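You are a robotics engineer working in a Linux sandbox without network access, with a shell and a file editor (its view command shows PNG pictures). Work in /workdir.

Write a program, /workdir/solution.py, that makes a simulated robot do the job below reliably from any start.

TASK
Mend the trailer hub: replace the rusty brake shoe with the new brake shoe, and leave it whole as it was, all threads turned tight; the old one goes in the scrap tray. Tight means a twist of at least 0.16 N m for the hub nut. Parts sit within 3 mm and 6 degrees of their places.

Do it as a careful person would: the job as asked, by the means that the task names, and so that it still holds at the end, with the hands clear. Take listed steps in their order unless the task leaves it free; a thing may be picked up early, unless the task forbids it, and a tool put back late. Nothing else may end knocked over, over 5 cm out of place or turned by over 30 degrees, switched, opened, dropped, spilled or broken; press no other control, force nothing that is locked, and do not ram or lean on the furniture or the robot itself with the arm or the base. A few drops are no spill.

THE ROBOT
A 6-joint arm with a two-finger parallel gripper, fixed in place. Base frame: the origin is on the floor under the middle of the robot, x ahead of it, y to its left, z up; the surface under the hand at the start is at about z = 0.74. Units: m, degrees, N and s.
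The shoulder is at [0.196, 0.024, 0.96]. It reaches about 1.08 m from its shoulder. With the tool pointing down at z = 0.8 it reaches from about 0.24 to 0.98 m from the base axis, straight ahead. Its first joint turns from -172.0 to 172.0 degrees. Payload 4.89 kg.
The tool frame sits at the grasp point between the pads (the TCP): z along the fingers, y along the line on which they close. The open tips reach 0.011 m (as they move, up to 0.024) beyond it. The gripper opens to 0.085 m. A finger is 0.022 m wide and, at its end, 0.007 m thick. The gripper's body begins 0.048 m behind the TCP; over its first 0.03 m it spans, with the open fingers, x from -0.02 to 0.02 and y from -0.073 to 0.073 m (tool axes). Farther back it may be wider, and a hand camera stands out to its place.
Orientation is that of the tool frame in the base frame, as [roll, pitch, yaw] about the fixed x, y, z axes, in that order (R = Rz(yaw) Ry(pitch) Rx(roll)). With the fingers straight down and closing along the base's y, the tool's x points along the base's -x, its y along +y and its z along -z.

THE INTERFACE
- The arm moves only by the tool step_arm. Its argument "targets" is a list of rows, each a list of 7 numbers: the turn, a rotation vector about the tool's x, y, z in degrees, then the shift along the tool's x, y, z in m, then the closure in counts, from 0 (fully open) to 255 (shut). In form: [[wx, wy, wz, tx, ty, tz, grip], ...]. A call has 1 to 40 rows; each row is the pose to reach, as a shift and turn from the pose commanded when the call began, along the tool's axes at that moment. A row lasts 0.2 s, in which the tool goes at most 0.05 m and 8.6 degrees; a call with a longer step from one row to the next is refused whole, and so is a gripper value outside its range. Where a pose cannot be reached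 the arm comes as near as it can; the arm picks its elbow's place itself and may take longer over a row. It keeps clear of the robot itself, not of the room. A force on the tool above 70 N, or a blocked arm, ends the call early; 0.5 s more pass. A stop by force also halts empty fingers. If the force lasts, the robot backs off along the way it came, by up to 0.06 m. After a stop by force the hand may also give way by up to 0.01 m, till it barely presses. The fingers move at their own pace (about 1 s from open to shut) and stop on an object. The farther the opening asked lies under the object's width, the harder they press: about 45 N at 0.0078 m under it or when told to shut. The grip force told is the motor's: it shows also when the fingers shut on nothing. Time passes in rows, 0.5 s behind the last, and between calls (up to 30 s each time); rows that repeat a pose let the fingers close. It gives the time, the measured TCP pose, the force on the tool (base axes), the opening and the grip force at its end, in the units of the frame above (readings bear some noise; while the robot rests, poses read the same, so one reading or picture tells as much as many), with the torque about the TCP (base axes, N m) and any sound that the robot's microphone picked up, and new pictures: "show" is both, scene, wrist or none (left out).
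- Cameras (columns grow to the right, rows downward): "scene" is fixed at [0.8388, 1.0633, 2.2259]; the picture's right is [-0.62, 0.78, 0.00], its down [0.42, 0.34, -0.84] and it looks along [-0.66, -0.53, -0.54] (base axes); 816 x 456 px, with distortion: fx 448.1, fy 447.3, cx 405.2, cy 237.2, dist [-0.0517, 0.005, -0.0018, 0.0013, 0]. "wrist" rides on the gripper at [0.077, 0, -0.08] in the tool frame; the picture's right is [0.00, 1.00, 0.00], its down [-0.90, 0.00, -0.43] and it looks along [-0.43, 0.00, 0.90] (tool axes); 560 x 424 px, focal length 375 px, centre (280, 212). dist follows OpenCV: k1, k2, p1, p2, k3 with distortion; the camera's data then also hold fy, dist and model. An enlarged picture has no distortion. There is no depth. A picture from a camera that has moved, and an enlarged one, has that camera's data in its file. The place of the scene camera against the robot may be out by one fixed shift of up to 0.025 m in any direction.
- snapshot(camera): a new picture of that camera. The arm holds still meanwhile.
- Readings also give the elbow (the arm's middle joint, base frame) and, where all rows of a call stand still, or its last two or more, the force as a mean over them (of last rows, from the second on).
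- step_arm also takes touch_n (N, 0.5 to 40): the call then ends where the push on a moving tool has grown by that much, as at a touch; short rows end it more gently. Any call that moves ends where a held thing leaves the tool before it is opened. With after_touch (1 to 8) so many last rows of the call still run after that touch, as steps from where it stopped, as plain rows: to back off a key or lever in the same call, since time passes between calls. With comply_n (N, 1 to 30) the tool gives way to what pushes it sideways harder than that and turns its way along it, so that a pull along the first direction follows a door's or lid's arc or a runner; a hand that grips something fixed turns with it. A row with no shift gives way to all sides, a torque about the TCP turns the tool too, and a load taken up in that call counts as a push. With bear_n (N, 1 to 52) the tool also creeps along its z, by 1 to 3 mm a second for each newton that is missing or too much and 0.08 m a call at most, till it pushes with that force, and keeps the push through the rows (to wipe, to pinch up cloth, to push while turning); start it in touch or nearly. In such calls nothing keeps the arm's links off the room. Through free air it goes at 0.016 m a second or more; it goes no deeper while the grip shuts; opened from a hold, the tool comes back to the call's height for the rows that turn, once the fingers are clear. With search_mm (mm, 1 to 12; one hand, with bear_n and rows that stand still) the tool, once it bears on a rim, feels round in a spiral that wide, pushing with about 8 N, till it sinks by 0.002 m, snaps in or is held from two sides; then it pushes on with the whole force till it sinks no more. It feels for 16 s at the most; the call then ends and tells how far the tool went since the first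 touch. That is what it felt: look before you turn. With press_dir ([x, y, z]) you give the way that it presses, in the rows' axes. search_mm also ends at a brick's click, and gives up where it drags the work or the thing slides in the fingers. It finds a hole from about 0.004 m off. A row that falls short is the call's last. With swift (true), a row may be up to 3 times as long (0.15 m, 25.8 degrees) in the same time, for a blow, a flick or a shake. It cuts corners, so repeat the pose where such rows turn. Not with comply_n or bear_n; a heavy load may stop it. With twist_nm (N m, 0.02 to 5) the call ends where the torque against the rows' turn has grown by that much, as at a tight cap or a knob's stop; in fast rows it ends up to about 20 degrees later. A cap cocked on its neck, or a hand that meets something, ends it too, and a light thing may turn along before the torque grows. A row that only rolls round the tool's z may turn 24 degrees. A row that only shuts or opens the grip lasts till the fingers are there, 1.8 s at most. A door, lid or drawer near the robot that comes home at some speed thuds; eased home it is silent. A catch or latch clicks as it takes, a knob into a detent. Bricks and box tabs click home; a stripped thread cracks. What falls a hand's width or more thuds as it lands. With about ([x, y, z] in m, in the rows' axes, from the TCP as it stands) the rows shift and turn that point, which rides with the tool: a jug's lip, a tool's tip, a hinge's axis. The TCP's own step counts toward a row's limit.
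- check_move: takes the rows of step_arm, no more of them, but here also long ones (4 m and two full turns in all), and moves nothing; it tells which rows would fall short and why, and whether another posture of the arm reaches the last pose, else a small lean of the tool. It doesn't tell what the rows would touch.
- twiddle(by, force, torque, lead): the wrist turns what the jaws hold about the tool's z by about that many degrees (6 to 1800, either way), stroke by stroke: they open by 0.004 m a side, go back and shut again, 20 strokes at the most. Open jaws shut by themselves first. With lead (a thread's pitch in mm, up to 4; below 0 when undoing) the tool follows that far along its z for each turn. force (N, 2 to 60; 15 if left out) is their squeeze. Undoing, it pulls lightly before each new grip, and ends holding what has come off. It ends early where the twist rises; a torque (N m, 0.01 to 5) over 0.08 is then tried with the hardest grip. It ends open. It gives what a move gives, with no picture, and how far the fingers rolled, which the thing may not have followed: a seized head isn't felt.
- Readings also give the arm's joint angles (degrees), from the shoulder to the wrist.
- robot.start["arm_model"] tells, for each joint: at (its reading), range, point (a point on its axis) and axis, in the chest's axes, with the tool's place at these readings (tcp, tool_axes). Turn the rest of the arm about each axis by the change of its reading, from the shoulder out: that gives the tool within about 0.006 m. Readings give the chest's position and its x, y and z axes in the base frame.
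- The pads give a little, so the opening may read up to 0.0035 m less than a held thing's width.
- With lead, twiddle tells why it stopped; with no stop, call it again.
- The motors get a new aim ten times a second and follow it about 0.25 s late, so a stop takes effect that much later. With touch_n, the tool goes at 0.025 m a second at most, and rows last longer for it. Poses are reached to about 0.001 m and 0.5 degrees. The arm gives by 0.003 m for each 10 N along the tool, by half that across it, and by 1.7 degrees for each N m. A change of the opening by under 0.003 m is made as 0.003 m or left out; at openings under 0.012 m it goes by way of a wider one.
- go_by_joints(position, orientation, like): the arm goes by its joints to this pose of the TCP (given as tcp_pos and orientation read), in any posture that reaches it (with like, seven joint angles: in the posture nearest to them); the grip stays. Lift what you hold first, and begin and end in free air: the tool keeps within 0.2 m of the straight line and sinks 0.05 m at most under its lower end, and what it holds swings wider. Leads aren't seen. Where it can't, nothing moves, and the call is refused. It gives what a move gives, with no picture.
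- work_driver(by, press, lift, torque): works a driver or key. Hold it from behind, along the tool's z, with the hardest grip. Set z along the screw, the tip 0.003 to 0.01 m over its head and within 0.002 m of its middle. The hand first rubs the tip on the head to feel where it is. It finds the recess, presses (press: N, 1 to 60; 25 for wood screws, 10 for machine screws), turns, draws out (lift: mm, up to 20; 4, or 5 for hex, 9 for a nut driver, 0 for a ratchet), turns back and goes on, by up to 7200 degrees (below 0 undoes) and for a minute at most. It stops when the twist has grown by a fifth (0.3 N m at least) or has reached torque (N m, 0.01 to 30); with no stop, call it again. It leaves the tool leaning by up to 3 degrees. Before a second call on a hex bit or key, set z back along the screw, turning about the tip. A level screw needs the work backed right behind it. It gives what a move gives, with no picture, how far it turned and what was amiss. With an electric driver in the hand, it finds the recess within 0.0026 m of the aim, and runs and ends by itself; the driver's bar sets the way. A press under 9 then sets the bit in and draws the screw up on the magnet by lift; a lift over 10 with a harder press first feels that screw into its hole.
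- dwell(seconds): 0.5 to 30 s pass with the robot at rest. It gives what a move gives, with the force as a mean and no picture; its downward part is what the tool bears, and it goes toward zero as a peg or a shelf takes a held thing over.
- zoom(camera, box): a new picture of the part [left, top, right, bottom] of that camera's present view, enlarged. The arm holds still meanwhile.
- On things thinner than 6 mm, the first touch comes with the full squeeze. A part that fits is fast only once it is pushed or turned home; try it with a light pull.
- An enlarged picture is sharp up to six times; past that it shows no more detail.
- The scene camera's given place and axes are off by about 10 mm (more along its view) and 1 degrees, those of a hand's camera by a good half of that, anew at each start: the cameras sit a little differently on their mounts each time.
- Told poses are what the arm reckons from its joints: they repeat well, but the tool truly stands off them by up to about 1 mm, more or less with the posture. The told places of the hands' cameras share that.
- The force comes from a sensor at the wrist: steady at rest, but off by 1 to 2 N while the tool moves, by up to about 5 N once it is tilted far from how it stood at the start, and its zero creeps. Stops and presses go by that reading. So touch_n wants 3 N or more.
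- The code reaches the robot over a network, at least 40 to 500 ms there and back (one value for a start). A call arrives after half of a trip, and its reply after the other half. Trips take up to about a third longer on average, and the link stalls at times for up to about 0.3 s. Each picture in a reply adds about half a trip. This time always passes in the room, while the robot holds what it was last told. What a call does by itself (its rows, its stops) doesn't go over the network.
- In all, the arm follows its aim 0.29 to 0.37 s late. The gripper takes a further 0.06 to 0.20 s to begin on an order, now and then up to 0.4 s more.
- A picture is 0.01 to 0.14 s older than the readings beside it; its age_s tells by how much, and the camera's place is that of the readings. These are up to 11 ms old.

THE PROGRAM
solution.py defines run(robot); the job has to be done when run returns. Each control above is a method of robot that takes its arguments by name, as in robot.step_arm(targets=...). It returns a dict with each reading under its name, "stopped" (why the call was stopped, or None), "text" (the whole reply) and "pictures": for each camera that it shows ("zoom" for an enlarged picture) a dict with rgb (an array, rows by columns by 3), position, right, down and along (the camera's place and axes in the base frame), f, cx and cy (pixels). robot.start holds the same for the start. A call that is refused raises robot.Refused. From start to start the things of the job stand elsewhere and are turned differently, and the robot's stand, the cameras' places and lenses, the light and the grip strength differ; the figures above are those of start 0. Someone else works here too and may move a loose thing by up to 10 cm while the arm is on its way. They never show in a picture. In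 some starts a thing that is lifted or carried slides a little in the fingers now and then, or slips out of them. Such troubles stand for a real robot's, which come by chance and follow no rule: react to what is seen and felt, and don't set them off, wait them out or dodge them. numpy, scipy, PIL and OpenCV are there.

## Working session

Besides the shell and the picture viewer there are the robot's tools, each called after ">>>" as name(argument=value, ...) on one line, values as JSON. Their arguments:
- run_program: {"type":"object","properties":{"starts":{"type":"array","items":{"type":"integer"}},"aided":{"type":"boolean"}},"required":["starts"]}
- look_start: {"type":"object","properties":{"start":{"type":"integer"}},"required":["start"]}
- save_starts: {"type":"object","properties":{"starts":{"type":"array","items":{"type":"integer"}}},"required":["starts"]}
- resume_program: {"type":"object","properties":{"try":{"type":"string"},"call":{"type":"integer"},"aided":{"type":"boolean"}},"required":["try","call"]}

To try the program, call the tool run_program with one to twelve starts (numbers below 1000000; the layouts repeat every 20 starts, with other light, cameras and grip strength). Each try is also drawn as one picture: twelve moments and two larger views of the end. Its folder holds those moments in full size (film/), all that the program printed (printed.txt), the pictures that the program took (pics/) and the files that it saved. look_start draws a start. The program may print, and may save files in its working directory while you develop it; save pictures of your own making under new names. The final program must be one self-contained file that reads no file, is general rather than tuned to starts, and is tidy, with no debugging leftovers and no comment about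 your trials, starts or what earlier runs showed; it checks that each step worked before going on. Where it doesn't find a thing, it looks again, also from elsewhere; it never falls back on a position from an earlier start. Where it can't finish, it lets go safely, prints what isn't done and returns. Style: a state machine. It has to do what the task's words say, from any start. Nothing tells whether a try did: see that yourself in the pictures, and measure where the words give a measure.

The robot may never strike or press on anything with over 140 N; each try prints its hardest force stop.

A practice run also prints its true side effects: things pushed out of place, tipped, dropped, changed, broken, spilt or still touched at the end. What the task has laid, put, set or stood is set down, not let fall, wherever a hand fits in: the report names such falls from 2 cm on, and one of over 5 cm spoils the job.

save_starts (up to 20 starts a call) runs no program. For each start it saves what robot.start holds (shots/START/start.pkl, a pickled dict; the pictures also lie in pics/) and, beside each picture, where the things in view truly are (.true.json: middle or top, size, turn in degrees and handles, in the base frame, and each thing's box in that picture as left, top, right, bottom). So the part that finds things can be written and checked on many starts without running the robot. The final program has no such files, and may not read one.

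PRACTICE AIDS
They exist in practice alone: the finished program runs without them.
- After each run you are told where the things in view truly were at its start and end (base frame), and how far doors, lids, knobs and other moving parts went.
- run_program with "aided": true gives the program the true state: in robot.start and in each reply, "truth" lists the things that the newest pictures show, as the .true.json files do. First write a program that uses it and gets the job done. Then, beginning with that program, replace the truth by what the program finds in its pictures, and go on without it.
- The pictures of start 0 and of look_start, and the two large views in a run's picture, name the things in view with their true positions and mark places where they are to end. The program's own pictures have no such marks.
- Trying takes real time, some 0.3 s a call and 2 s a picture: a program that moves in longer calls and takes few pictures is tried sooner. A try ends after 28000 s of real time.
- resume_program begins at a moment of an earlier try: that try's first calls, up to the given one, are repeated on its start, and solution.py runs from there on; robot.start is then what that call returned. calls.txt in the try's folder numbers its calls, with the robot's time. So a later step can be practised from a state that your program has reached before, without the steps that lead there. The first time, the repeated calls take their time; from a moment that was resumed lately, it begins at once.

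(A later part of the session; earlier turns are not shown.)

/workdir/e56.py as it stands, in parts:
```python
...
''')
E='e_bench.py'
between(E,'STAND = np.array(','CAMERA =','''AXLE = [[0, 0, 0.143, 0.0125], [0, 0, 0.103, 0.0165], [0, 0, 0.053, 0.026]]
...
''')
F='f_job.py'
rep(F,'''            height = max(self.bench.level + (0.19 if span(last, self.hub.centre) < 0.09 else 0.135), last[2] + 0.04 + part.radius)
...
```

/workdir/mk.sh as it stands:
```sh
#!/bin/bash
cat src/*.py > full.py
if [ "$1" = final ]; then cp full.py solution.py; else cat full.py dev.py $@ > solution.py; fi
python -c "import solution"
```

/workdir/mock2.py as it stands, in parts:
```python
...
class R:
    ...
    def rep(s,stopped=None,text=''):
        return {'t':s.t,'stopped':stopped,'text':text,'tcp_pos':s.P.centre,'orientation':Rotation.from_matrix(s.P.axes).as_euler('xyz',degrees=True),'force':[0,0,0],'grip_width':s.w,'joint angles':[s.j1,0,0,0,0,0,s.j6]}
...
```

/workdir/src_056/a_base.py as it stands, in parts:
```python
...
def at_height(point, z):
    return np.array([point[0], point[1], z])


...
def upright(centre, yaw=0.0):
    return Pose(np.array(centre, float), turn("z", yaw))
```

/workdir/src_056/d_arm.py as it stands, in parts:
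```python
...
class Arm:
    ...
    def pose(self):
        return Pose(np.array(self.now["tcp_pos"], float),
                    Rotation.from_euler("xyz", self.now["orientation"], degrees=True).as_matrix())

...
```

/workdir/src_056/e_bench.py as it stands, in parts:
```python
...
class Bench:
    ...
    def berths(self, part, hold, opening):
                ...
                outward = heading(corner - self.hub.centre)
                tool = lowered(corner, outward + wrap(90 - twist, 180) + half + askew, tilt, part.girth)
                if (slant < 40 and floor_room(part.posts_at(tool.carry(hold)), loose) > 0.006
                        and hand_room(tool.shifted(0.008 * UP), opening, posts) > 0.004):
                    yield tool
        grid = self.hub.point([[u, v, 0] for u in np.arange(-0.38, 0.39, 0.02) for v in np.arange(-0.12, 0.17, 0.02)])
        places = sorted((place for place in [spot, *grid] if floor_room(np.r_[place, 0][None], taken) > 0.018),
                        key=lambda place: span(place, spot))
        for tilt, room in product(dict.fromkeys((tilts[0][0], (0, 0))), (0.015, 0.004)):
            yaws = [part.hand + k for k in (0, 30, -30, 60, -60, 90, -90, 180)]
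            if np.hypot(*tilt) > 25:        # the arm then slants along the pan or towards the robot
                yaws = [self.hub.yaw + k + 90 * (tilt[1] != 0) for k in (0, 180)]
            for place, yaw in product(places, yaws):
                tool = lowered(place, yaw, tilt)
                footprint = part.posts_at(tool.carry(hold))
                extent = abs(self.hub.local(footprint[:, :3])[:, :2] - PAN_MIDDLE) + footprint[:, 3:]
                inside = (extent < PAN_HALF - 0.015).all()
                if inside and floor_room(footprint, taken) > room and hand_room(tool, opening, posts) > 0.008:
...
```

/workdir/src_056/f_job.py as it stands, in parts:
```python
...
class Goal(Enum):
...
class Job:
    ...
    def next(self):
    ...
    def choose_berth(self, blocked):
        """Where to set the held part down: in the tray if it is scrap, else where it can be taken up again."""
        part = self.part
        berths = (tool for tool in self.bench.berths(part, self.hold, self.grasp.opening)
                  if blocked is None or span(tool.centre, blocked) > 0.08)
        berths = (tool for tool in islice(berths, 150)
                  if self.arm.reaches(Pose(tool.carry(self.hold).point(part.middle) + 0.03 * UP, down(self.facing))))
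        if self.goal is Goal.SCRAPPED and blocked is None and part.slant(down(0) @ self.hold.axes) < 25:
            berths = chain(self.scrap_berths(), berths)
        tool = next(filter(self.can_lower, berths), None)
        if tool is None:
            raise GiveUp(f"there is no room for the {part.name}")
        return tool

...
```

View /workdir/m.png

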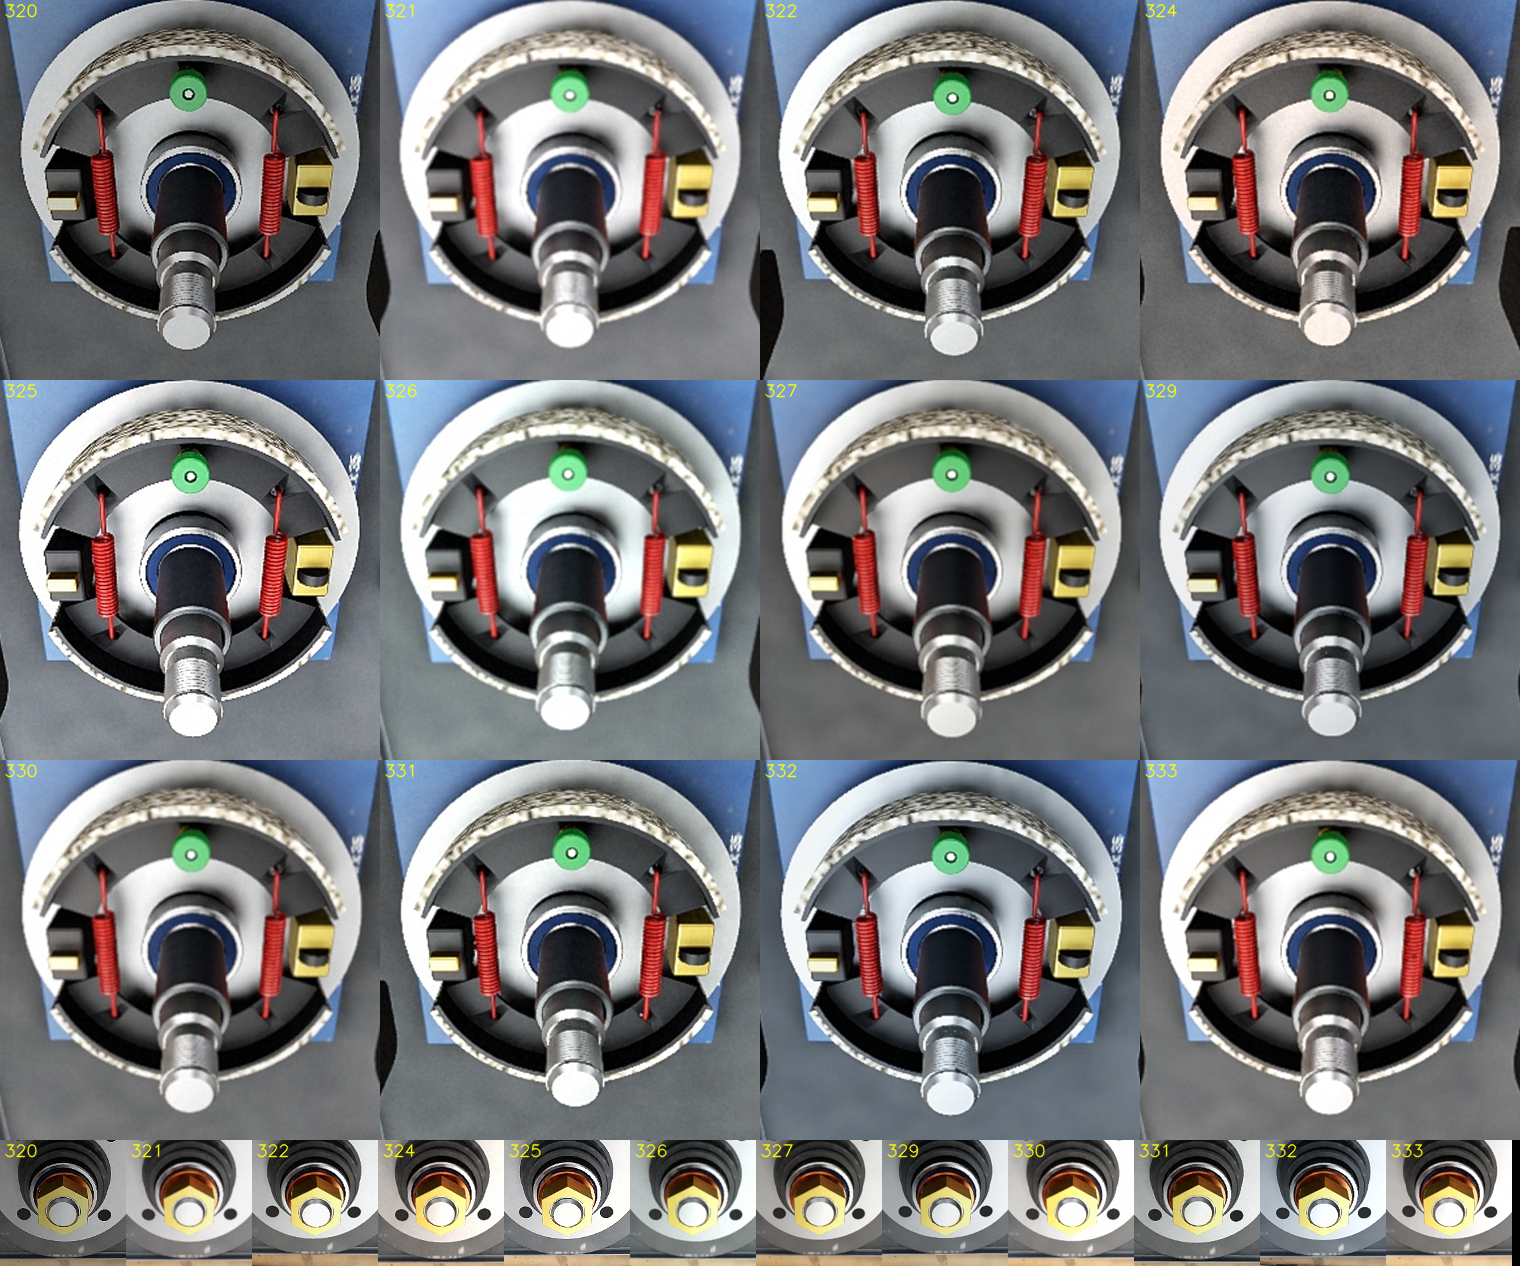

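```bash
cd /workdir && cat > test5.py <<'EOF'
CAP=1000
def DROP(J,r):
    if isinstance(J.part,ReturnSpring) and J.step>=9: return r.uniform(.03,.25 if J.part is J.springs[1] else .17) if r.random()<.8 else None
def prepare(J,spy):
    J.plan=J.plan[:9]+([(Goal.PARKED,s) for s in J.springs]+[(Goal.FITTED,s) for s in J.springs[::-1]])*4
    n=J.next
    def nxt():
        if spy.n>720: J.plan=J.plan[:J.step+1]
        return n()
    J.next=nxt
EOF
./mk.sh test5.py
```

```text
(no output)
```

>>> run_program(starts=[3,9,11,16,17,15], aided=true)

```text
start 3: the program ran to its end; ended at 1450 s after 725 calls; force stops 0; side effects: none; picture: runs/057_start3/film.png
truly, at the start (base frame, m): brake shoe middle [0.794, -0.168, 0.761], turned -135.0 degrees; brake drum middle [0.736, -0.353, 0.815], turned -135.0 degrees; dust cap middle [0.736, -0.353, 0.87], turned -135.0 degrees; shoe scrap top [0.919, -0.063, 0.749], turned -135.0 degrees
truly, at the end (base frame, m): brake shoe middle [0.77, -0.319, 0.791], turned 45.0 degrees; steady spring middle [0.778, -0.311, 0.799], turned -135.0 degrees; return spring middle [0.717, -0.194, 0.749], turned 148.0 degrees; brake shoe middle [0.799, -0.151, 0.761], turned -129.0 degrees; return spring middle [0.765, -0.383, 0.794], turned -135.0 degrees; large bearing middle [0.735, -0.353, 0.79], turned -135.0 degrees; spacer tube middle [0.735, -0.353, 0.823], turned -135.0 degrees; brake drum middle [0.581, -0.565, 0.783], turned -135.0 degrees; small bearing middle [0.525, -0.368, 0.752], turned -45.0 degrees; thrust washer middle [0.659, -0.23, 0.748], turned -135.0 degrees; steady cap middle [0.778, -0.311, 0.812], turned -135.0 degrees; hub nut middle [0.612, -0.276, 0.753], turned 105.0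 degrees; dust cap middle [0.488, -0.439, 0.774], turned -45.0 degrees; rusty brake shoe middle [0.702, -0.387, 0.791], turned -136.0 degrees; shoe scrap top [0.919, -0.063, 0.749], turned -135.0 degrees; stub axle stand middle [0.736, -0.353, 0.816], turned -135.0 degrees
take off the return spring: it has left the fingers
The hub has its new shoe and is whole again; the rusty shoe is in the scrap tray.
END t 1449.6 calls 725

start 9: the program ran to its end; ended at 1354 s after 739 calls; force stops 0; side effects: none; picture: runs/057_start9/film.png
truly, at the start (base frame, m): brake shoe middle [0.793, -0.097, 0.761], turned -135.0 degrees; brake drum middle [0.736, -0.283, 0.815], turned -135.0 degrees; dust cap middle [0.736, -0.283, 0.87], turned -135.0 degrees; shoe scrap top [0.919, 0.007, 0.749], turned -135.0 degrees
truly, at the end (base frame, m): brake shoe middle [0.769, -0.249, 0.791], turned 45.0 degrees; brake shoe middle [0.794, -0.097, 0.761], turned -135.0 degrees; steady spring middle [0.693, -0.325, 0.799], turned -135.0 degrees; return spring middle [0.742, -0.448, 0.749], turned -156.0 degrees; large bearing middle [0.735, -0.282, 0.79], turned -135.0 degrees; spacer tube middle [0.735, -0.282, 0.823], turned -135.0 degrees; brake drum middle [0.581, -0.495, 0.783], turned -135.0 degrees; small bearing middle [0.526, -0.298, 0.752], turned -134.0 degrees; thrust washer middle [0.659, -0.159, 0.748], turned -135.0 degrees; steady cap middle [0.693, -0.325, 0.812], turned -135.0 degrees; hub nut middle [0.612, -0.206, 0.753], turned 106.0 degrees; dust cap middle [0.481, -0.374, 0.769], turned -135.0 degrees; rusty brake shoe middle [0.702, -0.316, 0.791], turned -135.0 degrees; shoe scrap top [0.919, 0.007, 0.749], turned -135.0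 degrees; stub axle stand middle [0.736, -0.283, 0.816], turned -135.0 degrees; brake pan middle [0.721, -0.268, 0.746], turned -135.0 degrees
take off the return spring: it has left the fingers
The hub has its new shoe and is whole again; the rusty shoe is in the scrap tray.
END t 1354.0 calls 739

start 11: the program ran to its end; ended at 1138 s after 1000 calls; force stops 0; side effects: return spring b is still touched; picture: runs/057_start11/film.png
truly, at the start (base frame, m): brake shoe middle [0.442, -0.53, 0.761], turned 180.0 degrees; brake drum middle [0.27, -0.62, 0.815], turned 180.0 degrees; dust cap middle [0.27, -0.62, 0.87], turned 180.0 degrees; shoe scrap top [0.605, -0.545, 0.749], turned 180.0 degrees
truly, at the end (base frame, m): brake shoe middle [0.318, -0.62, 0.791], turned 0.0 degrees; return spring middle [0.348, -0.534, 0.76], turned 133.0 degrees; brake shoe middle [0.442, -0.53, 0.761], turned -180.0 degrees; return spring middle [0.154, -0.54, 0.767], turned -90.0 degrees; large bearing middle [0.27, -0.62, 0.79], turned -180.0 degrees; spacer tube middle [0.27, -0.62, 0.823], turned -180.0 degrees; brake drum middle [0.01, -0.659, 0.783], turned 180.0 degrees; small bearing middle [0.111, -0.482, 0.752], turned -180.0 degrees; thrust washer middle [0.303, -0.478, 0.748], turned -179.0 degrees; hub nut middle [0.237, -0.478, 0.753], turned -60.0 degrees; dust cap middle [0.031, -0.519, 0.769], turned -180.0 degrees; rusty brake shoe middle [0.222, -0.62, 0.791], turned -180.0 degrees; shoe scrap top [0.605, -0.545, 0.749], turned -180.0 degrees; brake pan middle [0.27, -0.6, 0.746], turned -180.0 degrees; stub axle stand middle [0.27, -0.62, 0.816], turned -180.0 degrees; brake leaflet middle [0.292, -0.92, 0.873],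 turned 178.0 degrees
Traceback (most recent call last):
  File "solution.py", line 1939, in run
    try: J.run()
         ~~~~~^^
  File "solution.py", line 1272, in run
ches
    return self.can_roll(tool) and self.can_go([*way, tool.centre + height * UP, tool.centre], tool.axes)
                                   ~~~~~~~~~~~^^^^^^^^^^^^^^^^^^^^^^^^^^^^^^^^^^^^^^^^^^^^^^^^^^^^^^^^^^^
  File "solution.py", line 1000, in can_go
    return "every row is in reach" in self.robot.check_move(targets=rows)["text"]
                                      ~~~~~~~~~~~~~~~~~~~~~^^^^^^^^^^^^^^
  File "solution.py", line 1859, in call
    if s.n>CAP or s.k>CAP/5: raise RuntimeError('call cap')
                             ^^^^^^^^^^^^^^^^^^^^^^^^^^^^^^
RuntimeError: call cap

END t 1119.6 calls 1001

start 16: the program ran to its end; ended at 1738 s after 883 calls; force stops 0; side effects: none; picture: runs/057_start16/film.png
truly, at the start (base frame, m): brake shoe middle [0.618, 0.339, 0.761], turned -82.0 degrees; brake drum middle [0.62, 0.17, 0.815], turned -90.0 degrees; dust cap middle [0.62, 0.17, 0.87], turned -90.0 degrees; shoe scrap top [0.545, 0.505, 0.749], turned -90.0 degrees
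truly, at the end (base frame, m): brake shoe middle [0.62, 0.217, 0.791], turned 90.0 degrees; steady spring middle [0.62, 0.23, 0.799], turned -90.0 degrees; return spring middle [0.542, 0.249, 0.758], turned -135.0 degrees; brake shoe middle [0.618, 0.339, 0.761], turned -81.0 degrees; return spring middle [0.663, 0.167, 0.794], turned 91.0 degrees; large bearing middle [0.62, 0.17, 0.79], turned -88.0 degrees; spacer tube middle [0.62, 0.17, 0.823], turned -88.0 degrees; brake drum middle [0.659, -0.089, 0.783], turned -90.0 degrees; small bearing middle [0.481, 0.01, 0.752], turned -86.0 degrees; thrust washer middle [0.478, 0.203, 0.748], turned -90.0 degrees; steady cap middle [0.62, 0.23, 0.812], turned -90.0 degrees; steady cap middle [0.62, 0.11, 0.812], turned -90.0 degrees; hub nut middle [0.478, 0.137, 0.753], turned 150.0 degrees; dust cap middle [0.505, -0.075, 0.769], turned -90.0 degrees; rusty brake shoe middle [0.621, 0.121, 0.791], turned -94.0 degrees; shoe scrap top [0.545, 0.505, 0.749], turned -90.0 degrees
fit the return spring: it has left the fingers
The hub has its new shoe and is whole again; the rusty shoe is in the scrap tray.
END t 1738.5 calls 883

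start 17: the program ran to its end; ended at 1684 s after 869 calls; force stops 0; side effects: none; picture: runs/057_start17/film.png
truly, at the start (base frame, m): brake shoe middle [0.413, -0.703, 0.761], turned 13.0 degrees; brake drum middle [0.22, -0.77, 0.815], turned -180.0 degrees; dust cap middle [0.22, -0.77, 0.87], turned -180.0 degrees; shoe scrap top [0.555, -0.695, 0.749], turned 180.0 degrees
truly, at the end (base frame, m): brake shoe middle [0.268, -0.771, 0.791], turned 0.0 degrees; steady spring middle [0.28, -0.771, 0.799], turned -180.0 degrees; return spring middle [0.22, -0.729, 0.794], turned 179.0 degrees; brake shoe middle [0.413, -0.703, 0.761], turned 13.0 degrees; return spring middle [0.22, -0.812, 0.794], turned 0.0 degrees; large bearing middle [0.22, -0.77, 0.79], turned 180.0 degrees; spacer tube middle [0.22, -0.77, 0.823], turned 180.0 degrees; brake drum middle [-0.04, -0.811, 0.783], turned 180.0 degrees; small bearing middle [0.06, -0.633, 0.752], turned 180.0 degrees; thrust washer middle [0.252, -0.627, 0.748], turned -180.0 degrees; steady cap middle [0.28, -0.77, 0.812], turned -180.0 degrees; steady cap middle [0.16, -0.77, 0.812], turned -180.0 degrees; hub nut middle [0.186, -0.629, 0.753], turned -60.0 degrees; dust cap middle [-0.025, -0.656, 0.769], turned 180.0 degrees; rusty brake shoe middle [0.172, -0.77, 0.791], turned 179.0 degrees; shoe scrap top [0.555, -0.695, 0.749], turned -180.0 degrees
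fit the return spring: it has left the fingers
The hub has its new shoe and is whole again; the rusty shoe is in the scrap tray.
END t 1684.0 calls 869

start 15: the program ran to its end; ended at 1564 s after 776 calls; force stops 0; side effects: none; picture: runs/057_start15/film.png
truly, at the start (base frame, m): brake shoe middle [0.864, -0.168, 0.761], turned -135.0 degrees; brake drum middle [0.806, -0.353, 0.815], turned -135.0 degrees; dust cap middle [0.806, -0.353, 0.87], turned -135.0 degrees; shoe scrap top [0.99, -0.063, 0.749], turned -135.0 degrees
truly, at the end (base frame, m): brake shoe middle [0.841, -0.319, 0.791], turned 44.0 degrees; steady spring middle [0.849, -0.311, 0.799], turned -136.0 degrees; return spring middle [0.795, -0.326, 0.782], turned -171.0 degrees; brake shoe middle [0.864, -0.168, 0.761], turned -135.0 degrees; steady spring middle [0.764, -0.396, 0.799], turned -135.0 degrees; return spring middle [0.836, -0.383, 0.794], turned -134.0 degrees; large bearing middle [0.806, -0.354, 0.79], turned -118.0 degrees; spacer tube middle [0.806, -0.353, 0.823], turned -119.0 degrees; brake drum middle [0.652, -0.566, 0.783], turned -135.0 degrees; small bearing middle [0.596, -0.37, 0.752], turned -135.0 degrees; thrust washer middle [0.729, -0.23, 0.748], turned -135.0 degrees; steady cap middle [0.849, -0.311, 0.812], turned -135.0 degrees; steady cap middle [0.764, -0.396, 0.812], turned -135.0 degrees; hub nut middle [0.682, -0.277, 0.753], turned 105.0 degrees; dust cap middle [0.552, -0.446, 0.769], turned -135.0 degrees; rusty brake shoe middle [0.773, -0.388, 0.791], turned -135.0 degrees
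take off the return spring: the fingers met something on their way
Giving up: too many attempts. Not done: take off the return spring; take off the return spring; fit the return spring; fit the return spring; take off
END t 1564.2 calls 776
```

```bash
cd /workdir; ./mk.sh final; python lg.py '057*' | sed 's/ the return spring//' | cut -c1-170
```

```text
== 057_start11 END t 1119.6 calls 1001
 #9 take off 41s g1 i0 DROP (100 62 121); left
 #10 take off 69s g1 i0 DROP (-87 14 130); left
 #11 fit -414s g11 i0 noclose; DROP (-130 95 130); left; Traceback (most recent call last):; call cap; 
== 057_start15 END t 1564.2 calls 776
 #11 fit 63s g2 i1 DROP (-77 76 98); left
 #13 take off 52s g1 i0 DROP (101 60 120); left
 #14 take off 59s g1 i0 DROP (-66 -55 120); left
 #15 fit 299s g5 i1 DROP (-97 -119 218); left
 #16 fit 247s g5 i5 DROP (90 151 153); left
 #17 take off -1052s g10 i0 DROP (34 48 120); left; noclose; met; met; met; met; noclose; noclose; met; met; Giving up: too many attempts. Not done: take off the return s
== 057_start16 END t 1738.5 calls 883
 #9 take off 32s g1 i0 DROP (83 58 120); left
 #10 take off 292s g5 i0 DROP (-33 -48 120); left; met; met
 #11 fit 156s g3 i1 DROP (222 -42 96); left
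 #12 fit 193s g4 i1 DROP (140 93 98); left
 #13 take off 35s g2 i0 DROP (2 41 120); left
 #14 take off 36s g1 i0 DROP (-86 -61 120); left
 #15 fit 241s g5 i1 DROP (-140 -77 148); left
 #16 fit 57s g2 i1 DROP (77 76 120); left
 #17 take off 78s g2 i0 DROP (2 40 119); left
 #18 take off 35s g1 i0 DROP (-86 -61 120); left
 #19 fit 349s g7 i1 DROP (-146 -85 122); left; left
== 057_start17 END t 1684.0 calls 869
 #9 take off 43s g1 i0 DROP (85 72 120); left
 #10 take off 86s g2 i0 DROP (0 -41 120); left
 #11 fit 169s g3 i1 DROP (-78 -76 74); left
 #12 fit 289s g5 i1 DROP (123 82 175); left
 #13 take off 104s g2 i0 DROP (66 54 120); left
 #14 take off 150s g2 i0 DROP (-50 -51 119); left
 #15 fit 251s g4 i1 DROP (21 113 111); left
 #16 fit 302s g5 i1 DROP (121 80 153); left
== 057_start3 END t 1449.6 calls 725
 #3 take off the dust cap 84s g2 i0 left
 #9 take off 94s g2 i0 DROP (83 58 120); left
 #10 take off 57s g1 i0 DROP (-91 -4 129); left
 #11 fit 201s g4 i1 DROP (-156 -69 102); left
 #12 fit 472s g9 i17 DROP (92 66 123); left; left
 #14 take off 85s g2 i0 DROP (0 -41 120); left
 #15 fit 117s g3 i1 DROP (-75 76 107); left
 #17 take off 43s g1 i0 DROP (102 61 120); left
== 057_start9 END t 1354.0 calls 739
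 #3 take off the dust cap 46s g2 i0 left
 #9 take off 81s g2 i0 DROP (66 55 120); left
 #10 take off 34s g1 i0 DROP (-95 -27 131); left
 #11 fit 503s g9 i1 DROP (-140 80 201); left; noclose; noclose; out of reach
 #12 fit 321s g6 i1 DROP (-290 99 98); left; left
 #13 take off 107s g3 i0 DROP (100 62 120); left; noclose
 #14 take off 35s g1 i0 DROP (-91 -8 130); left
```

```bash
cd /workdir && cat > st.sh <<'EOF'
#!/bin/bash
awk "/^#$2 /{p=1;next} /^#/{p=0} p" runs/$1/log.txt | grep -v -e RECOVER -e 'left the tool' -e LOCATE | sed -E 's/ +unreachable.*/U/; s/ +in \(.*/i/; s/ [01]\.[0-9]+\/-?0\.[0-9]+d[0-9.]+t[0-9]+//g; s/ S\[[^]]*\]//g; s/true tilt/tt/; s/(fit|take off) the return spring: //; s/ err\([^)]*\)//; s/ fits False//; s/ short.*//; s/ v[0-9]+//; s/^ +//; s/APPROACH/A/; s/SET_DOWN/D/; s/GRIP//' | uniq -c | sed -E 's/^ +1 //; s/^ +//' | tr '\n' ' ' | sed 's/A (/\nA (/g' | cut -c1-130; echo
EOF
chmod +x st.sh; ./st.sh 057_start11 11; ./st.sh 057_start9 11; ./st.sh 057_start3 12
```

```text
A (-158 -42 11) tilt 112 tt 112 w=0.0374 yaw -34 lean 10 cost 0.5 the fingers have not closed on it 
A (-156 -41 11) tilt 112 tt 112 w=0.0461 yaw 146 lean 10 cost 0.5 DROP return spring at (-130 95 130) D (-128 125 107) it has left
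A (-149 84 19) tilt 155 tt 158 w=0.0104 yaw 76 lean 0 cost 2.0 2 U D (182 -20 53) 
A (140 -21 19) tilt 155 tt 158 w=0.0104 yaw -90 lean 15 cost 3.5 U D (184 -20 55) 
A (152 -21 11) tilt 112 tt 112 w=0.0454 yaw -176 lean 10 cost 0.5 62 U D (-120 80 71) 
A (-107 80 11) tilt 112 tt 112 w=0.0457 yaw 179 lean 10 cost 0.5 62 U D (-121 80 70) 
A (-108 80 11) tilt 112 tt 112 w=0.0461 yaw -180 lean 10 cost 0.5 62 U D (-120 80 70) 
A (-107 80 11) tilt 112 tt 112 w=0.0461 yaw -180 lean 10 cost 0.5 62 U D (-120 80 70) 
A (-106 80 11) tilt 112 tt 112 w=0.0461 yaw -180 lean 10 cost 0.5 62 U D (-120 80 70) 
A (-107 80 11) tilt 112 tt 112 w=0.0454 yaw -180 lean 10 cost 0.5 62 U D (-120 80 71) 
A (-107 79 11) tilt 112 tt 112 w=0.0461 yaw 180 lean 10 cost 0.5 55 U D (-125 80 44) Traceback (most recent call last): File "solu


A (-121 -1 11) tilt 112 tt 112 w=0.0454 yaw 18 lean 10 cost 0.5 D (-152 101 66) 
A (-147 92 1) tilt 72 tt 73 w=0.0461 yaw -60 lean 0 cost 0.0 2 U DROP return spring at (-140 80 201) D (-130 82 201) it has left t
A (-148 117 17) tilt 138 tt 137 w=0.0 yaw -100 lean 0 cost 5.4 the fingers have not closed on it 
A (-149 111 19) tilt 155 tt 157 w=0.0026 yaw 167 lean 0 cost 5.4 2 U D (-412 117 50) 
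A (-371 77 11) tilt 112 tt 112 w=0.0387 yaw 7 lean 10 cost 0.5 the fingers have not closed on it 
A (-371 77 11) tilt 112 tt 112 w=0.0102 yaw 97 lean 0 cost 2.0 8 U D (178 -60 53) 
A (223 -60 19) tilt 155 tt 158 w=0.0102 yaw 90 lean 0 cost 2.0 7 U D (178 -60 53) 
A (251 -59 1) tilt 72 tt 73 w=0.0461 yaw -180 lean 0 cost 0.0 2 U D (237 -58 191) the arm was stopped: out of reach 2 U D (-115 11
A (-77 77 2) tilt 0 tt 0 w=0.0461 yaw 135 lean 0 cost 0.0 fits True i INSERT (-0 -42 113) 


A (-349 84 1) tilt 72 tt 73 w=0.0459 yaw -1 lean 0 cost 0.0 D (-106 126 47) 
A (-80 81 5) tilt 21 tt 22 w=0.0459 yaw -59 lean 10 cost 0.5 D (98 99 71) w=0.0459 yaw 45 lean 0 cost 0.0 fits True DROP return sp
A (85 65 23) tilt 112 tt 112 w=0.0025 yaw -112 lean 0 cost 8.0 
A (110 78 19) tilt 104 tt 103 w=0.0459 yaw 66 lean 27 cost 1.0 D (161 12 66) 
A (153 7 1) tilt 72 tt 73 w=0.0459 yaw -150 lean 0 cost 0.0 D (141 1 156) it has left the fingers 
A (151 -3 1) tilt 72 tt 73 w=0.0459 yaw -157 lean 0 cost 0.0 D (-106 125 46) 
A (-80 81 4) tilt 20 tt 22 w=0.0459 yaw -58 lean 10 cost 0.5 D (99 99 73) w=0.0459 yaw 45 lean 0 cost 0.0 fits True 17 i INSERT (2
```

```bash
cd /workdir && grep unreachable runs/057_start11/log.txt | tail -117 | head -62 | sed -E 's/ +unreachable //; s/would fall short: //; s/row ([0-9]+)[0-9, ]*/r\1 /g' | cut -c1-75 | awk 'NR%4==1'
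```

```text
(-93 93 28) r17 (r17 : the arm would meet the r
(-320 100 43) r8 (r8 : the arm would meet the robot's 
(-340 120 43) r7 (r7 : the arm would meet the robot
(-360 100 43) r6 (r6 : the arm would meet the ro
(203 -80 24) r13 (r13 : joint 3 at its e
(-380 40 43) r6 (r6 : the arm would meet the ro
(-380 -20 43) r8 (r8 : the arm would meet the robot's 
(-300 100 43) r9 (r9 : the arm would meet the robot's bod
(-320 120 43) r8 (r8 : the arm would meet the robot's 
(-340 100 43) r7 (r7 : the arm would meet the robot
(-360 60 43) r6 (r6 : the arm would meet the ro
(-360 120 43) r6 (r6 : the arm would meet the ro
(-380 80 43) r6 (r6 : the arm would meet the ro
(-380 120 43) r5 (r5 : the arm would meet the
(-371 -31 24) r29 (r29 : the arm would me
(383 -80 24) r12 (r12 : joint 3 
```

```bash
cd /workdir && cat > e58.py <<'EOF'
from ed import *
rep('e_bench.py','''        for tilt, room in product(dict.fromkeys((tilts[0][0], (0, 0))), (0.015, 0.004)):
''','''        choices = [next(tilt for tilt, _ in tilts if np.hypot(*tilt) <= most) for most in (90, 42, 0)]
        for tilt, room in product(dict.fromkeys(choices), (0.015, 0.004)):
''')
rep('f_job.py','islice(berths, 150)','islice(berths, 300)')
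EOF
python e58.py && ./mk.sh && OMP_NUM_THREADS=1 python mock2.py; grep snapshot runs/057_start11/calls.txt | tail -22 | tr '\n' ';' | sed 's/ s snapshot//g'; ls runs/057_start11/ck11*; grep -A1 "LOCATE.*(15[0-9] -2" runs/057_start11/log.txt | cut -c1-20; grep -c snapshot runs/057_start11/calls.txt
```

```text
The hub has its new shoe and is whole again; the rusty shoe is in the scrap tray.
END t 738.1244313725554 calls 477
313 621.2;328 668.1;333 672.8;335 676.2;427 741.3;432 747.0;434 750.4;526 814.2;531 820.1;533 823.5;625 882.9;630 888.5;632 891.9;724 951.1;729 956.7;731 960.1;823 1018.4;828 1023.9;830 1027.3;922 1084.0;927 1089.5;929 1092.8;runs/057_start11/ck11_243.ck
  LOCATE v45 0.94/0.
  APPROACH v46 S[0.9
66
```

```bash
cd /workdir && echo "CHECKPOINT='$(base64 -w0 runs/057_start11/ck11_243.ck)'" > ck.py && cat > res.py <<'EOF'
CAP=800
def prepare(J,spy):
    p=J.plan[J.step+1][1]; p.seated=p.sure=p.fast=False; J.arm.aim=J.arm.pose; J.arm.gap=J.arm.opening
    p.pose=upright(at_height(J.arm.pose.centre,J.bench.level+.005)); J.plan=J.plan[:J.step+2]
EOF
./mk.sh ck.py res.py
```

```text
(no output)
```

>>> resume_program(try="057_start11", call=328, aided=true)

```text
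start 11: the program ran to its end; ended at 922 s after 210 calls; force stops 0; side effects: none; picture: runs/058_start11/film.png
truly, at the start (base frame, m): brake shoe middle [0.442, -0.53, 0.761], turned 180.0 degrees; brake drum middle [0.27, -0.62, 0.815], turned 180.0 degrees; dust cap middle [0.27, -0.62, 0.87], turned 180.0 degrees; shoe scrap top [0.605, -0.545, 0.749], turned 180.0 degrees
truly, at the end (base frame, m): brake shoe middle [0.318, -0.62, 0.791], turned 0.0 degrees; steady spring middle [0.33, -0.62, 0.799], turned -180.0 degrees; return spring middle [0.348, -0.534, 0.76], turned 133.0 degrees; brake shoe middle [0.442, -0.53, 0.761], turned -180.0 degrees; return spring middle [0.27, -0.661, 0.794], turned 0.0 degrees; large bearing middle [0.27, -0.62, 0.79], turned -180.0 degrees; spacer tube middle [0.27, -0.62, 0.823], turned -180.0 degrees; brake drum middle [0.01, -0.659, 0.783], turned 180.0 degrees; small bearing middle [0.111, -0.482, 0.752], turned -180.0 degrees; thrust washer middle [0.303, -0.478, 0.748], turned -179.0 degrees; steady cap middle [0.33, -0.62, 0.812], turned -180.0 degrees; steady cap middle [0.21, -0.62, 0.812], turned -180.0 degrees; hub nut middle [0.237, -0.478, 0.753], turned -60.0 degrees; dust cap middle [0.031, -0.519, 0.769], turned -180.0 degrees; rusty brake shoe middle [0.222, -0.62, 0.791], turned -180.0 degrees; shoe scrap top [0.605, -0.545, 0.749], turned -180.0 degrees
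The hub has its new shoe and is whole again; the rusty shoe is in the scrap tray.
END t 921.6 calls 210
```

```bash
cd /workdir; ./mk.sh final; ./st.sh $(ls runs | tail -1) 11
```

```text
A (152 -20 11) tilt 112 tt 112 w=0.0457 yaw -176 lean 10 cost 0.5 66 U D (183 -60 56) 
A (154 -60 1) tilt 72 tt 73 w=0.0461 yaw 180 lean 0 cost 0.0 16 U D (-95 109 67) 
A (-80 82 5) tilt 20 tt 22 w=0.0461 yaw -59 lean 10 cost 0.5 D (-98 99 70) w=0.0461 yaw 135 lean 0 cost 0.0 fits True i INSERT (0 
```

```bash
cd /workdir && ./mk.sh final && cp -r src src_058 && cp solution.py final_058.py && wc -l solution.py && md5sum solution.py && grep -nE 'truth|pickle|open\(|practice|debug|TODO' solution.py; grep -c 'print(' solution.py; ls runs | grep -E 'start3(3[4-9]|4[0-9])'
```

```text
1834 solution.py
c991bbc735fc809fe91fce471fe7dfa1  solution.py
4
```

>>> run_program(starts=[334,335,336,337,338,339,340,341,342,343,344,345], aided=false)

```text
start 334: the program ran to its end; ended at 789 s after 508 calls; force stops 0; side effects: none; picture: runs/059_start334/film.png
truly, at the start (base frame, m): brake shoe middle [0.796, -0.278, 0.761], turned -135.0 degrees; brake drum middle [0.665, -0.424, 0.815], turned -135.0 degrees; dust cap middle [0.665, -0.424, 0.87], turned -135.0 degrees; shoe scrap top [0.849, -0.134, 0.749], turned -135.0 degrees
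truly, at the end (base frame, m): brake drum middle [0.665, -0.425, 0.815], turned -135.0 degrees; dust cap middle [0.665, -0.425, 0.87], turned -135.0 degrees; rusty brake shoe middle [0.84, -0.133, 0.765], turned -135.0 degrees; shoe scrap top [0.849, -0.134, 0.749], turned -135.0 degrees; stub axle stand middle [0.665, -0.424, 0.816], turned -135.0 degrees; brake pan middle [0.651, -0.41, 0.746], turned -135.0 degrees; brake leaflet middle [0.907, -0.639, 0.873], turned -129.0 degrees; scrap tray middle [0.849, -0.134, 0.76], turned -135.0 degrees
The hub has its new shoe and is whole again; the rusty shoe is in the scrap tray.

start 335: the program ran to its end; ended at 1089 s after 594 calls; force stops 0; side effects: none; picture: runs/059_start335/film.png
truly, at the start (base frame, m): brake shoe middle [0.864, -0.168, 0.761], turned -135.0 degrees; brake drum middle [0.806, -0.353, 0.815], turned -135.0 degrees; dust cap middle [0.806, -0.353, 0.87], turned -135.0 degrees; shoe scrap top [0.99, -0.063, 0.749], turned -135.0 degrees
truly, at the end (base frame, m): brake drum middle [0.806, -0.354, 0.815], turned -135.0 degrees; dust cap middle [0.806, -0.354, 0.87], turned -135.0 degrees; rusty brake shoe middle [0.984, -0.065, 0.765], turned -134.0 degrees; shoe scrap top [0.99, -0.063, 0.749], turned -135.0 degrees; stub axle stand middle [0.806, -0.353, 0.816], turned -135.0 degrees; brake pan middle [0.792, -0.339, 0.746], turned -135.0 degrees; brake leaflet middle [1.029, -0.542, 0.873], turned -142.0 degrees; scrap tray middle [0.99, -0.063, 0.76], turned -135.0 degrees
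take off the steady cap: it has left the fingers
fit the new brake shoe: it has left the fingers
fit the brake drum: it has slid in the fingers
fit the hub nut: it has slid in the fingers
fit the hub nut: it has left the fingers
The hub has its new shoe and is whole again; the rusty shoe is in the scrap tray.

start 336: the program ran to its end; ended at 873 s after 504 calls; force stops 0; side effects: none; picture: runs/059_start336/film.png
truly, at the start (base frame, m): brake shoe middle [0.618, 0.339, 0.761], turned -82.0 degrees; brake drum middle [0.62, 0.17, 0.815], turned -90.0 degrees; dust cap middle [0.62, 0.17, 0.87], turned -90.0 degrees; shoe scrap top [0.545, 0.505, 0.749], turned -90.0 degrees; stub axle stand middle [0.62, 0.17, 0.816], turned -90.0 degrees; brake pan middle [0.6, 0.17, 0.746], turned -90.0 degrees; scrap tray middle [0.545, 0.505, 0.76], turned -90.0 degrees
truly, at the end (base frame, m): brake drum middle [0.62, 0.17, 0.815], turned -90.0 degrees; dust cap middle [0.62, 0.17, 0.87], turned -90.0 degrees; rusty brake shoe middle [0.54, 0.5, 0.765], turned -89.0 degrees; shoe scrap top [0.545, 0.505, 0.749], turned -90.0 degrees; stub axle stand middle [0.62, 0.17, 0.816], turned -90.0 degrees; brake pan middle [0.6, 0.17, 0.746], turned -90.0 degrees; brake leaflet middle [0.897, 0.107, 0.873], turned -86.0 degrees; scrap tray middle [0.545, 0.505, 0.76], turned -90.0 degrees
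The hub has its new shoe and is whole again; the rusty shoe is in the scrap tray.

start 337: the program ran to its end; ended at 908 s after 516 calls; force stops 0; side effects: none; picture: runs/059_start337/film.png
truly, at the start (base frame, m): brake shoe middle [0.413, -0.703, 0.761], turned 13.0 degrees; brake drum middle [0.22, -0.77, 0.815], turned 180.0 degrees; dust cap middle [0.22, -0.77, 0.87], turned 180.0 degrees; shoe scrap top [0.555, -0.695, 0.749], turned 180.0 degrees
truly, at the end (base frame, m): brake drum middle [0.22, -0.77, 0.815], turned -180.0 degrees; dust cap middle [0.22, -0.77, 0.87], turned -180.0 degrees; rusty brake shoe middle [0.55, -0.689, 0.765], turned 180.0 degrees; shoe scrap top [0.555, -0.695, 0.749], turned 180.0 degrees; stub axle stand middle [0.22, -0.77, 0.816], turned 180.0 degrees; brake pan middle [0.22, -0.75, 0.746], turned 180.0 degrees; brake leaflet middle [0.351, -1.065, 0.873], turned -178.0 degrees; scrap tray middle [0.555, -0.695, 0.76], turned 180.0 degrees
The hub has its new shoe and is whole again; the rusty shoe is in the scrap tray.

start 338: the program ran to its end; ended at 914 s after 543 calls; force stops 0; side effects: none; picture: runs/059_start338/film.png
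truly, at the start (base frame, m): brake shoe middle [0.838, -0.197, 0.761], turned -92.0 degrees; brake drum middle [0.736, -0.353, 0.815], turned -135.0 degrees; dust cap middle [0.736, -0.353, 0.87], turned -135.0 degrees; shoe scrap top [0.919, -0.063, 0.749], turned -135.0 degrees
truly, at the end (base frame, m): brake drum middle [0.735, -0.353, 0.815], turned -135.0 degrees; dust cap middle [0.735, -0.353, 0.87], turned -136.0 degrees; rusty brake shoe middle [0.91, -0.062, 0.765], turned -135.0 degrees; shoe scrap top [0.919, -0.063, 0.749], turned -135.0 degrees; stub axle stand middle [0.736, -0.353, 0.816], turned -135.0 degrees; brake pan middle [0.721, -0.339, 0.746], turned -135.0 degrees; brake leaflet middle [0.916, -0.592, 0.873], turned -132.0 degrees; scrap tray middle [0.919, -0.063, 0.76], turned -135.0 degrees
fit the dust cap: it has slid in the fingers
The hub has its new shoe and is whole again; the rusty shoe is in the scrap tray.

start 339: the program ran to its end; ended at 932 s after 567 calls; force stops 0; side effects: none; picture: runs/059_start339/film.png
truly, at the start (base frame, m): brake shoe middle [0.793, -0.168, 0.761], turned -135.0 degrees; brake drum middle [0.735, -0.354, 0.815], turned -135.0 degrees; dust cap middle [0.735, -0.354, 0.87], turned -135.0 degrees; shoe scrap top [0.919, -0.064, 0.749], turned -135.0 degrees
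truly, at the end (base frame, m): brake drum middle [0.735, -0.354, 0.815], turned -135.0 degrees; dust cap middle [0.735, -0.354, 0.87], turned -135.0 degrees; rusty brake shoe middle [0.911, -0.062, 0.765], turned -134.0 degrees; shoe scrap top [0.919, -0.064, 0.749], turned -135.0 degrees; stub axle stand middle [0.735, -0.353, 0.816], turned -135.0 degrees; brake pan middle [0.721, -0.339, 0.746], turned -135.0 degrees; brake leaflet middle [0.901, -0.579, 0.873], turned -138.0 degrees; scrap tray middle [0.919, -0.064, 0.76], turned -135.0 degrees
fit the brake drum: it has slid in the fingers
The hub has its new shoe and is whole again; the rusty shoe is in the scrap tray.

start 340: the program ran to its end; ended at 989 s after 538 calls; force stops 0; side effects: none; picture: runs/059_start340/film.png
truly, at the start (base frame, m): brake shoe middle [0.447, -0.616, 0.761], turned 171.0 degrees; brake drum middle [0.27, -0.67, 0.815], turned 180.0 degrees; dust cap middle [0.27, -0.67, 0.87], turned 180.0 degrees; shoe scrap top [0.605, -0.595, 0.749], turned 180.0 degrees; stub axle stand middle [0.27, -0.67, 0.816], turned 180.0 degrees
truly, at the end (base frame, m): brake drum middle [0.27, -0.671, 0.815], turned -180.0 degrees; dust cap middle [0.27, -0.671, 0.87], turned -180.0 degrees; rusty brake shoe middle [0.601, -0.59, 0.765], turned -180.0 degrees; shoe scrap top [0.605, -0.595, 0.749], turned 180.0 degrees; stub axle stand middle [0.27, -0.67, 0.816], turned 180.0 degrees; brake pan middle [0.27, -0.65, 0.746], turned 180.0 degrees; brake leaflet middle [0.336, -0.993, 0.873], turned -177.0 degrees; scrap tray middle [0.605, -0.595, 0.76], turned 180.0 degrees
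fit the steady spring: it has slid in the fingers
The hub has its new shoe and is whole again; the rusty shoe is in the scrap tray.

start 341: the program ran to its end; ended at 835 s after 503 calls; force stops 0; side effects: none; picture: runs/059_start341/film.png
truly, at the start (base frame, m): brake shoe middle [0.726, -0.084, 0.761], turned -101.0 degrees; brake drum middle [0.665, -0.283, 0.815], turned -135.0 degrees; dust cap middle [0.665, -0.283, 0.87], turned -135.0 degrees; shoe scrap top [0.849, 0.007, 0.749], turned -135.0 degrees; stub axle stand middle [0.665, -0.283, 0.816], turned -135.0 degrees; brake pan middle [0.651, -0.268, 0.746], turned -135.0 degrees; scrap tray middle [0.849, 0.007, 0.76], turned -135.0 degrees
truly, at the end (base frame, m): brake drum middle [0.665, -0.282, 0.815], turned -135.0 degrees; dust cap middle [0.665, -0.282, 0.87], turned -135.0 degrees; rusty brake shoe middle [0.84, 0.008, 0.765], turned -134.0 degrees; shoe scrap top [0.849, 0.007, 0.749], turned -135.0 degrees; stub axle stand middle [0.665, -0.282, 0.816], turned -135.0 degrees; brake pan middle [0.651, -0.268, 0.746], turned -135.0 degrees; brake leaflet middle [0.896, -0.46, 0.873], turned -139.0 degrees; scrap tray middle [0.849, 0.007, 0.76], turned -135.0 degrees
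The hub has its new shoe and is whole again; the rusty shoe is in the scrap tray.

start 342: the program ran to its end; ended at 1048 s after 582 calls; force stops 0; side effects: none; picture: runs/059_start342/film.png
truly, at the start (base frame, m): brake shoe middle [0.792, -0.001, 0.761], turned 33.0 degrees; brake drum middle [0.735, -0.212, 0.815], turned -135.0 degrees; dust cap middle [0.735, -0.212, 0.87], turned -135.0 degrees; shoe scrap top [0.919, 0.078, 0.749], turned -135.0 degrees
truly, at the end (base frame, m): brake drum middle [0.736, -0.212, 0.815], turned -135.0 degrees; dust cap middle [0.736, -0.212, 0.87], turned -169.0 degrees; rusty brake shoe middle [0.911, 0.078, 0.765], turned -135.0 degrees; shoe scrap top [0.919, 0.078, 0.749], turned -135.0 degrees; stub axle stand middle [0.736, -0.212, 0.816], turned -135.0 degrees; brake pan middle [0.721, -0.198, 0.746], turned -135.0 degrees; brake leaflet middle [0.92, -0.428, 0.873], turned -140.0 degrees; scrap tray middle [0.919, 0.078, 0.76], turned -135.0 degrees
take off the dust cap: it has left the fingers
fit the dust cap: it has left the fingers
The hub has its new shoe and is whole again; the rusty shoe is in the scrap tray.

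start 343: the program ran to its end; ended at 972 s after 524 calls; force stops 0; side effects: none; picture: runs/059_start343/film.png
truly, at the start (base frame, m): brake shoe middle [0.793, -0.168, 0.761], turned -135.0 degrees; brake drum middle [0.735, -0.354, 0.815], turned -135.0 degrees; dust cap middle [0.735, -0.354, 0.87], turned -135.0 degrees; shoe scrap top [0.919, -0.064, 0.749], turned -135.0 degrees
truly, at the end (base frame, m): brake drum middle [0.736, -0.354, 0.815], turned -135.0 degrees; dust cap middle [0.736, -0.354, 0.87], turned -136.0 degrees; rusty brake shoe middle [0.911, -0.062, 0.765], turned -135.0 degrees; shoe scrap top [0.919, -0.064, 0.749], turned -135.0 degrees; stub axle stand middle [0.736, -0.354, 0.816], turned -135.0 degrees; brake pan middle [0.721, -0.339, 0.746], turned -135.0 degrees; brake leaflet middle [1.0, -0.507, 0.873], turned -138.0 degrees; scrap tray middle [0.919, -0.064, 0.76], turned -135.0 degrees
fit the steady cap: the fingers met something on their way
The hub has its new shoe and is whole again; the rusty shoe is in the scrap tray.

start 344: the program ran to its end; ended at 1000 s after 509 calls; force stops 0; side effects: none; picture: runs/059_start344/film.png
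truly, at the start (base frame, m): brake shoe middle [0.758, -0.062, 0.761], turned -135.0 degrees; brake drum middle [0.7, -0.247, 0.815], turned -135.0 degrees; dust cap middle [0.7, -0.247, 0.87], turned -135.0 degrees; shoe scrap top [0.884, 0.042, 0.749], turned -135.0 degrees
truly, at the end (base frame, m): brake drum middle [0.7, -0.247, 0.815], turned -135.0 degrees; dust cap middle [0.7, -0.247, 0.87], turned -135.0 degrees; rusty brake shoe middle [0.876, 0.042, 0.765], turned -135.0 degrees; shoe scrap top [0.884, 0.042, 0.749], turned -135.0 degrees; stub axle stand middle [0.7, -0.247, 0.816], turned -135.0 degrees; brake pan middle [0.686, -0.233, 0.746], turned -135.0 degrees; brake leaflet middle [0.963, -0.405, 0.873], turned -138.0 degrees; scrap tray middle [0.884, 0.042, 0.76], turned -135.0 degrees
The hub has its new shoe and is whole again; the rusty shoe is in the scrap tray.

start 345: the program ran to its end; ended at 847 s after 515 calls; force stops 0; side effects: none; picture: runs/059_start345/film.png
truly, at the start (base frame, m): brake shoe middle [0.714, -0.126, 0.761], turned 20.0 degrees; brake drum middle [0.594, -0.283, 0.815], turned -135.0 degrees; dust cap middle [0.594, -0.283, 0.87], turned -135.0 degrees; shoe scrap top [0.778, 0.007, 0.749], turned -135.0 degrees; stub axle stand middle [0.594, -0.283, 0.816], turned -135.0 degrees; brake pan middle [0.58, -0.268, 0.746], turned -135.0 degrees; brake leaflet middle [0.775, -0.519, 0.873], turned -128.0 degrees
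truly, at the end (base frame, m): brake drum middle [0.594, -0.283, 0.815], turned -135.0 degrees; dust cap middle [0.594, -0.283, 0.87], turned -135.0 degrees; rusty brake shoe middle [0.768, 0.008, 0.765], turned -136.0 degrees; shoe scrap top [0.778, 0.007, 0.749], turned -135.0 degrees; stub axle stand middle [0.594, -0.283, 0.816], turned -135.0 degrees; brake pan middle [0.58, -0.269, 0.746], turned -135.0 degrees; brake leaflet middle [0.775, -0.519, 0.873], turned -128.0 degrees; scrap tray middle [0.778, 0.007, 0.76], turned -135.0 degrees
The hub has its new shoe and is whole again; the rusty shoe is in the scrap tray.
```

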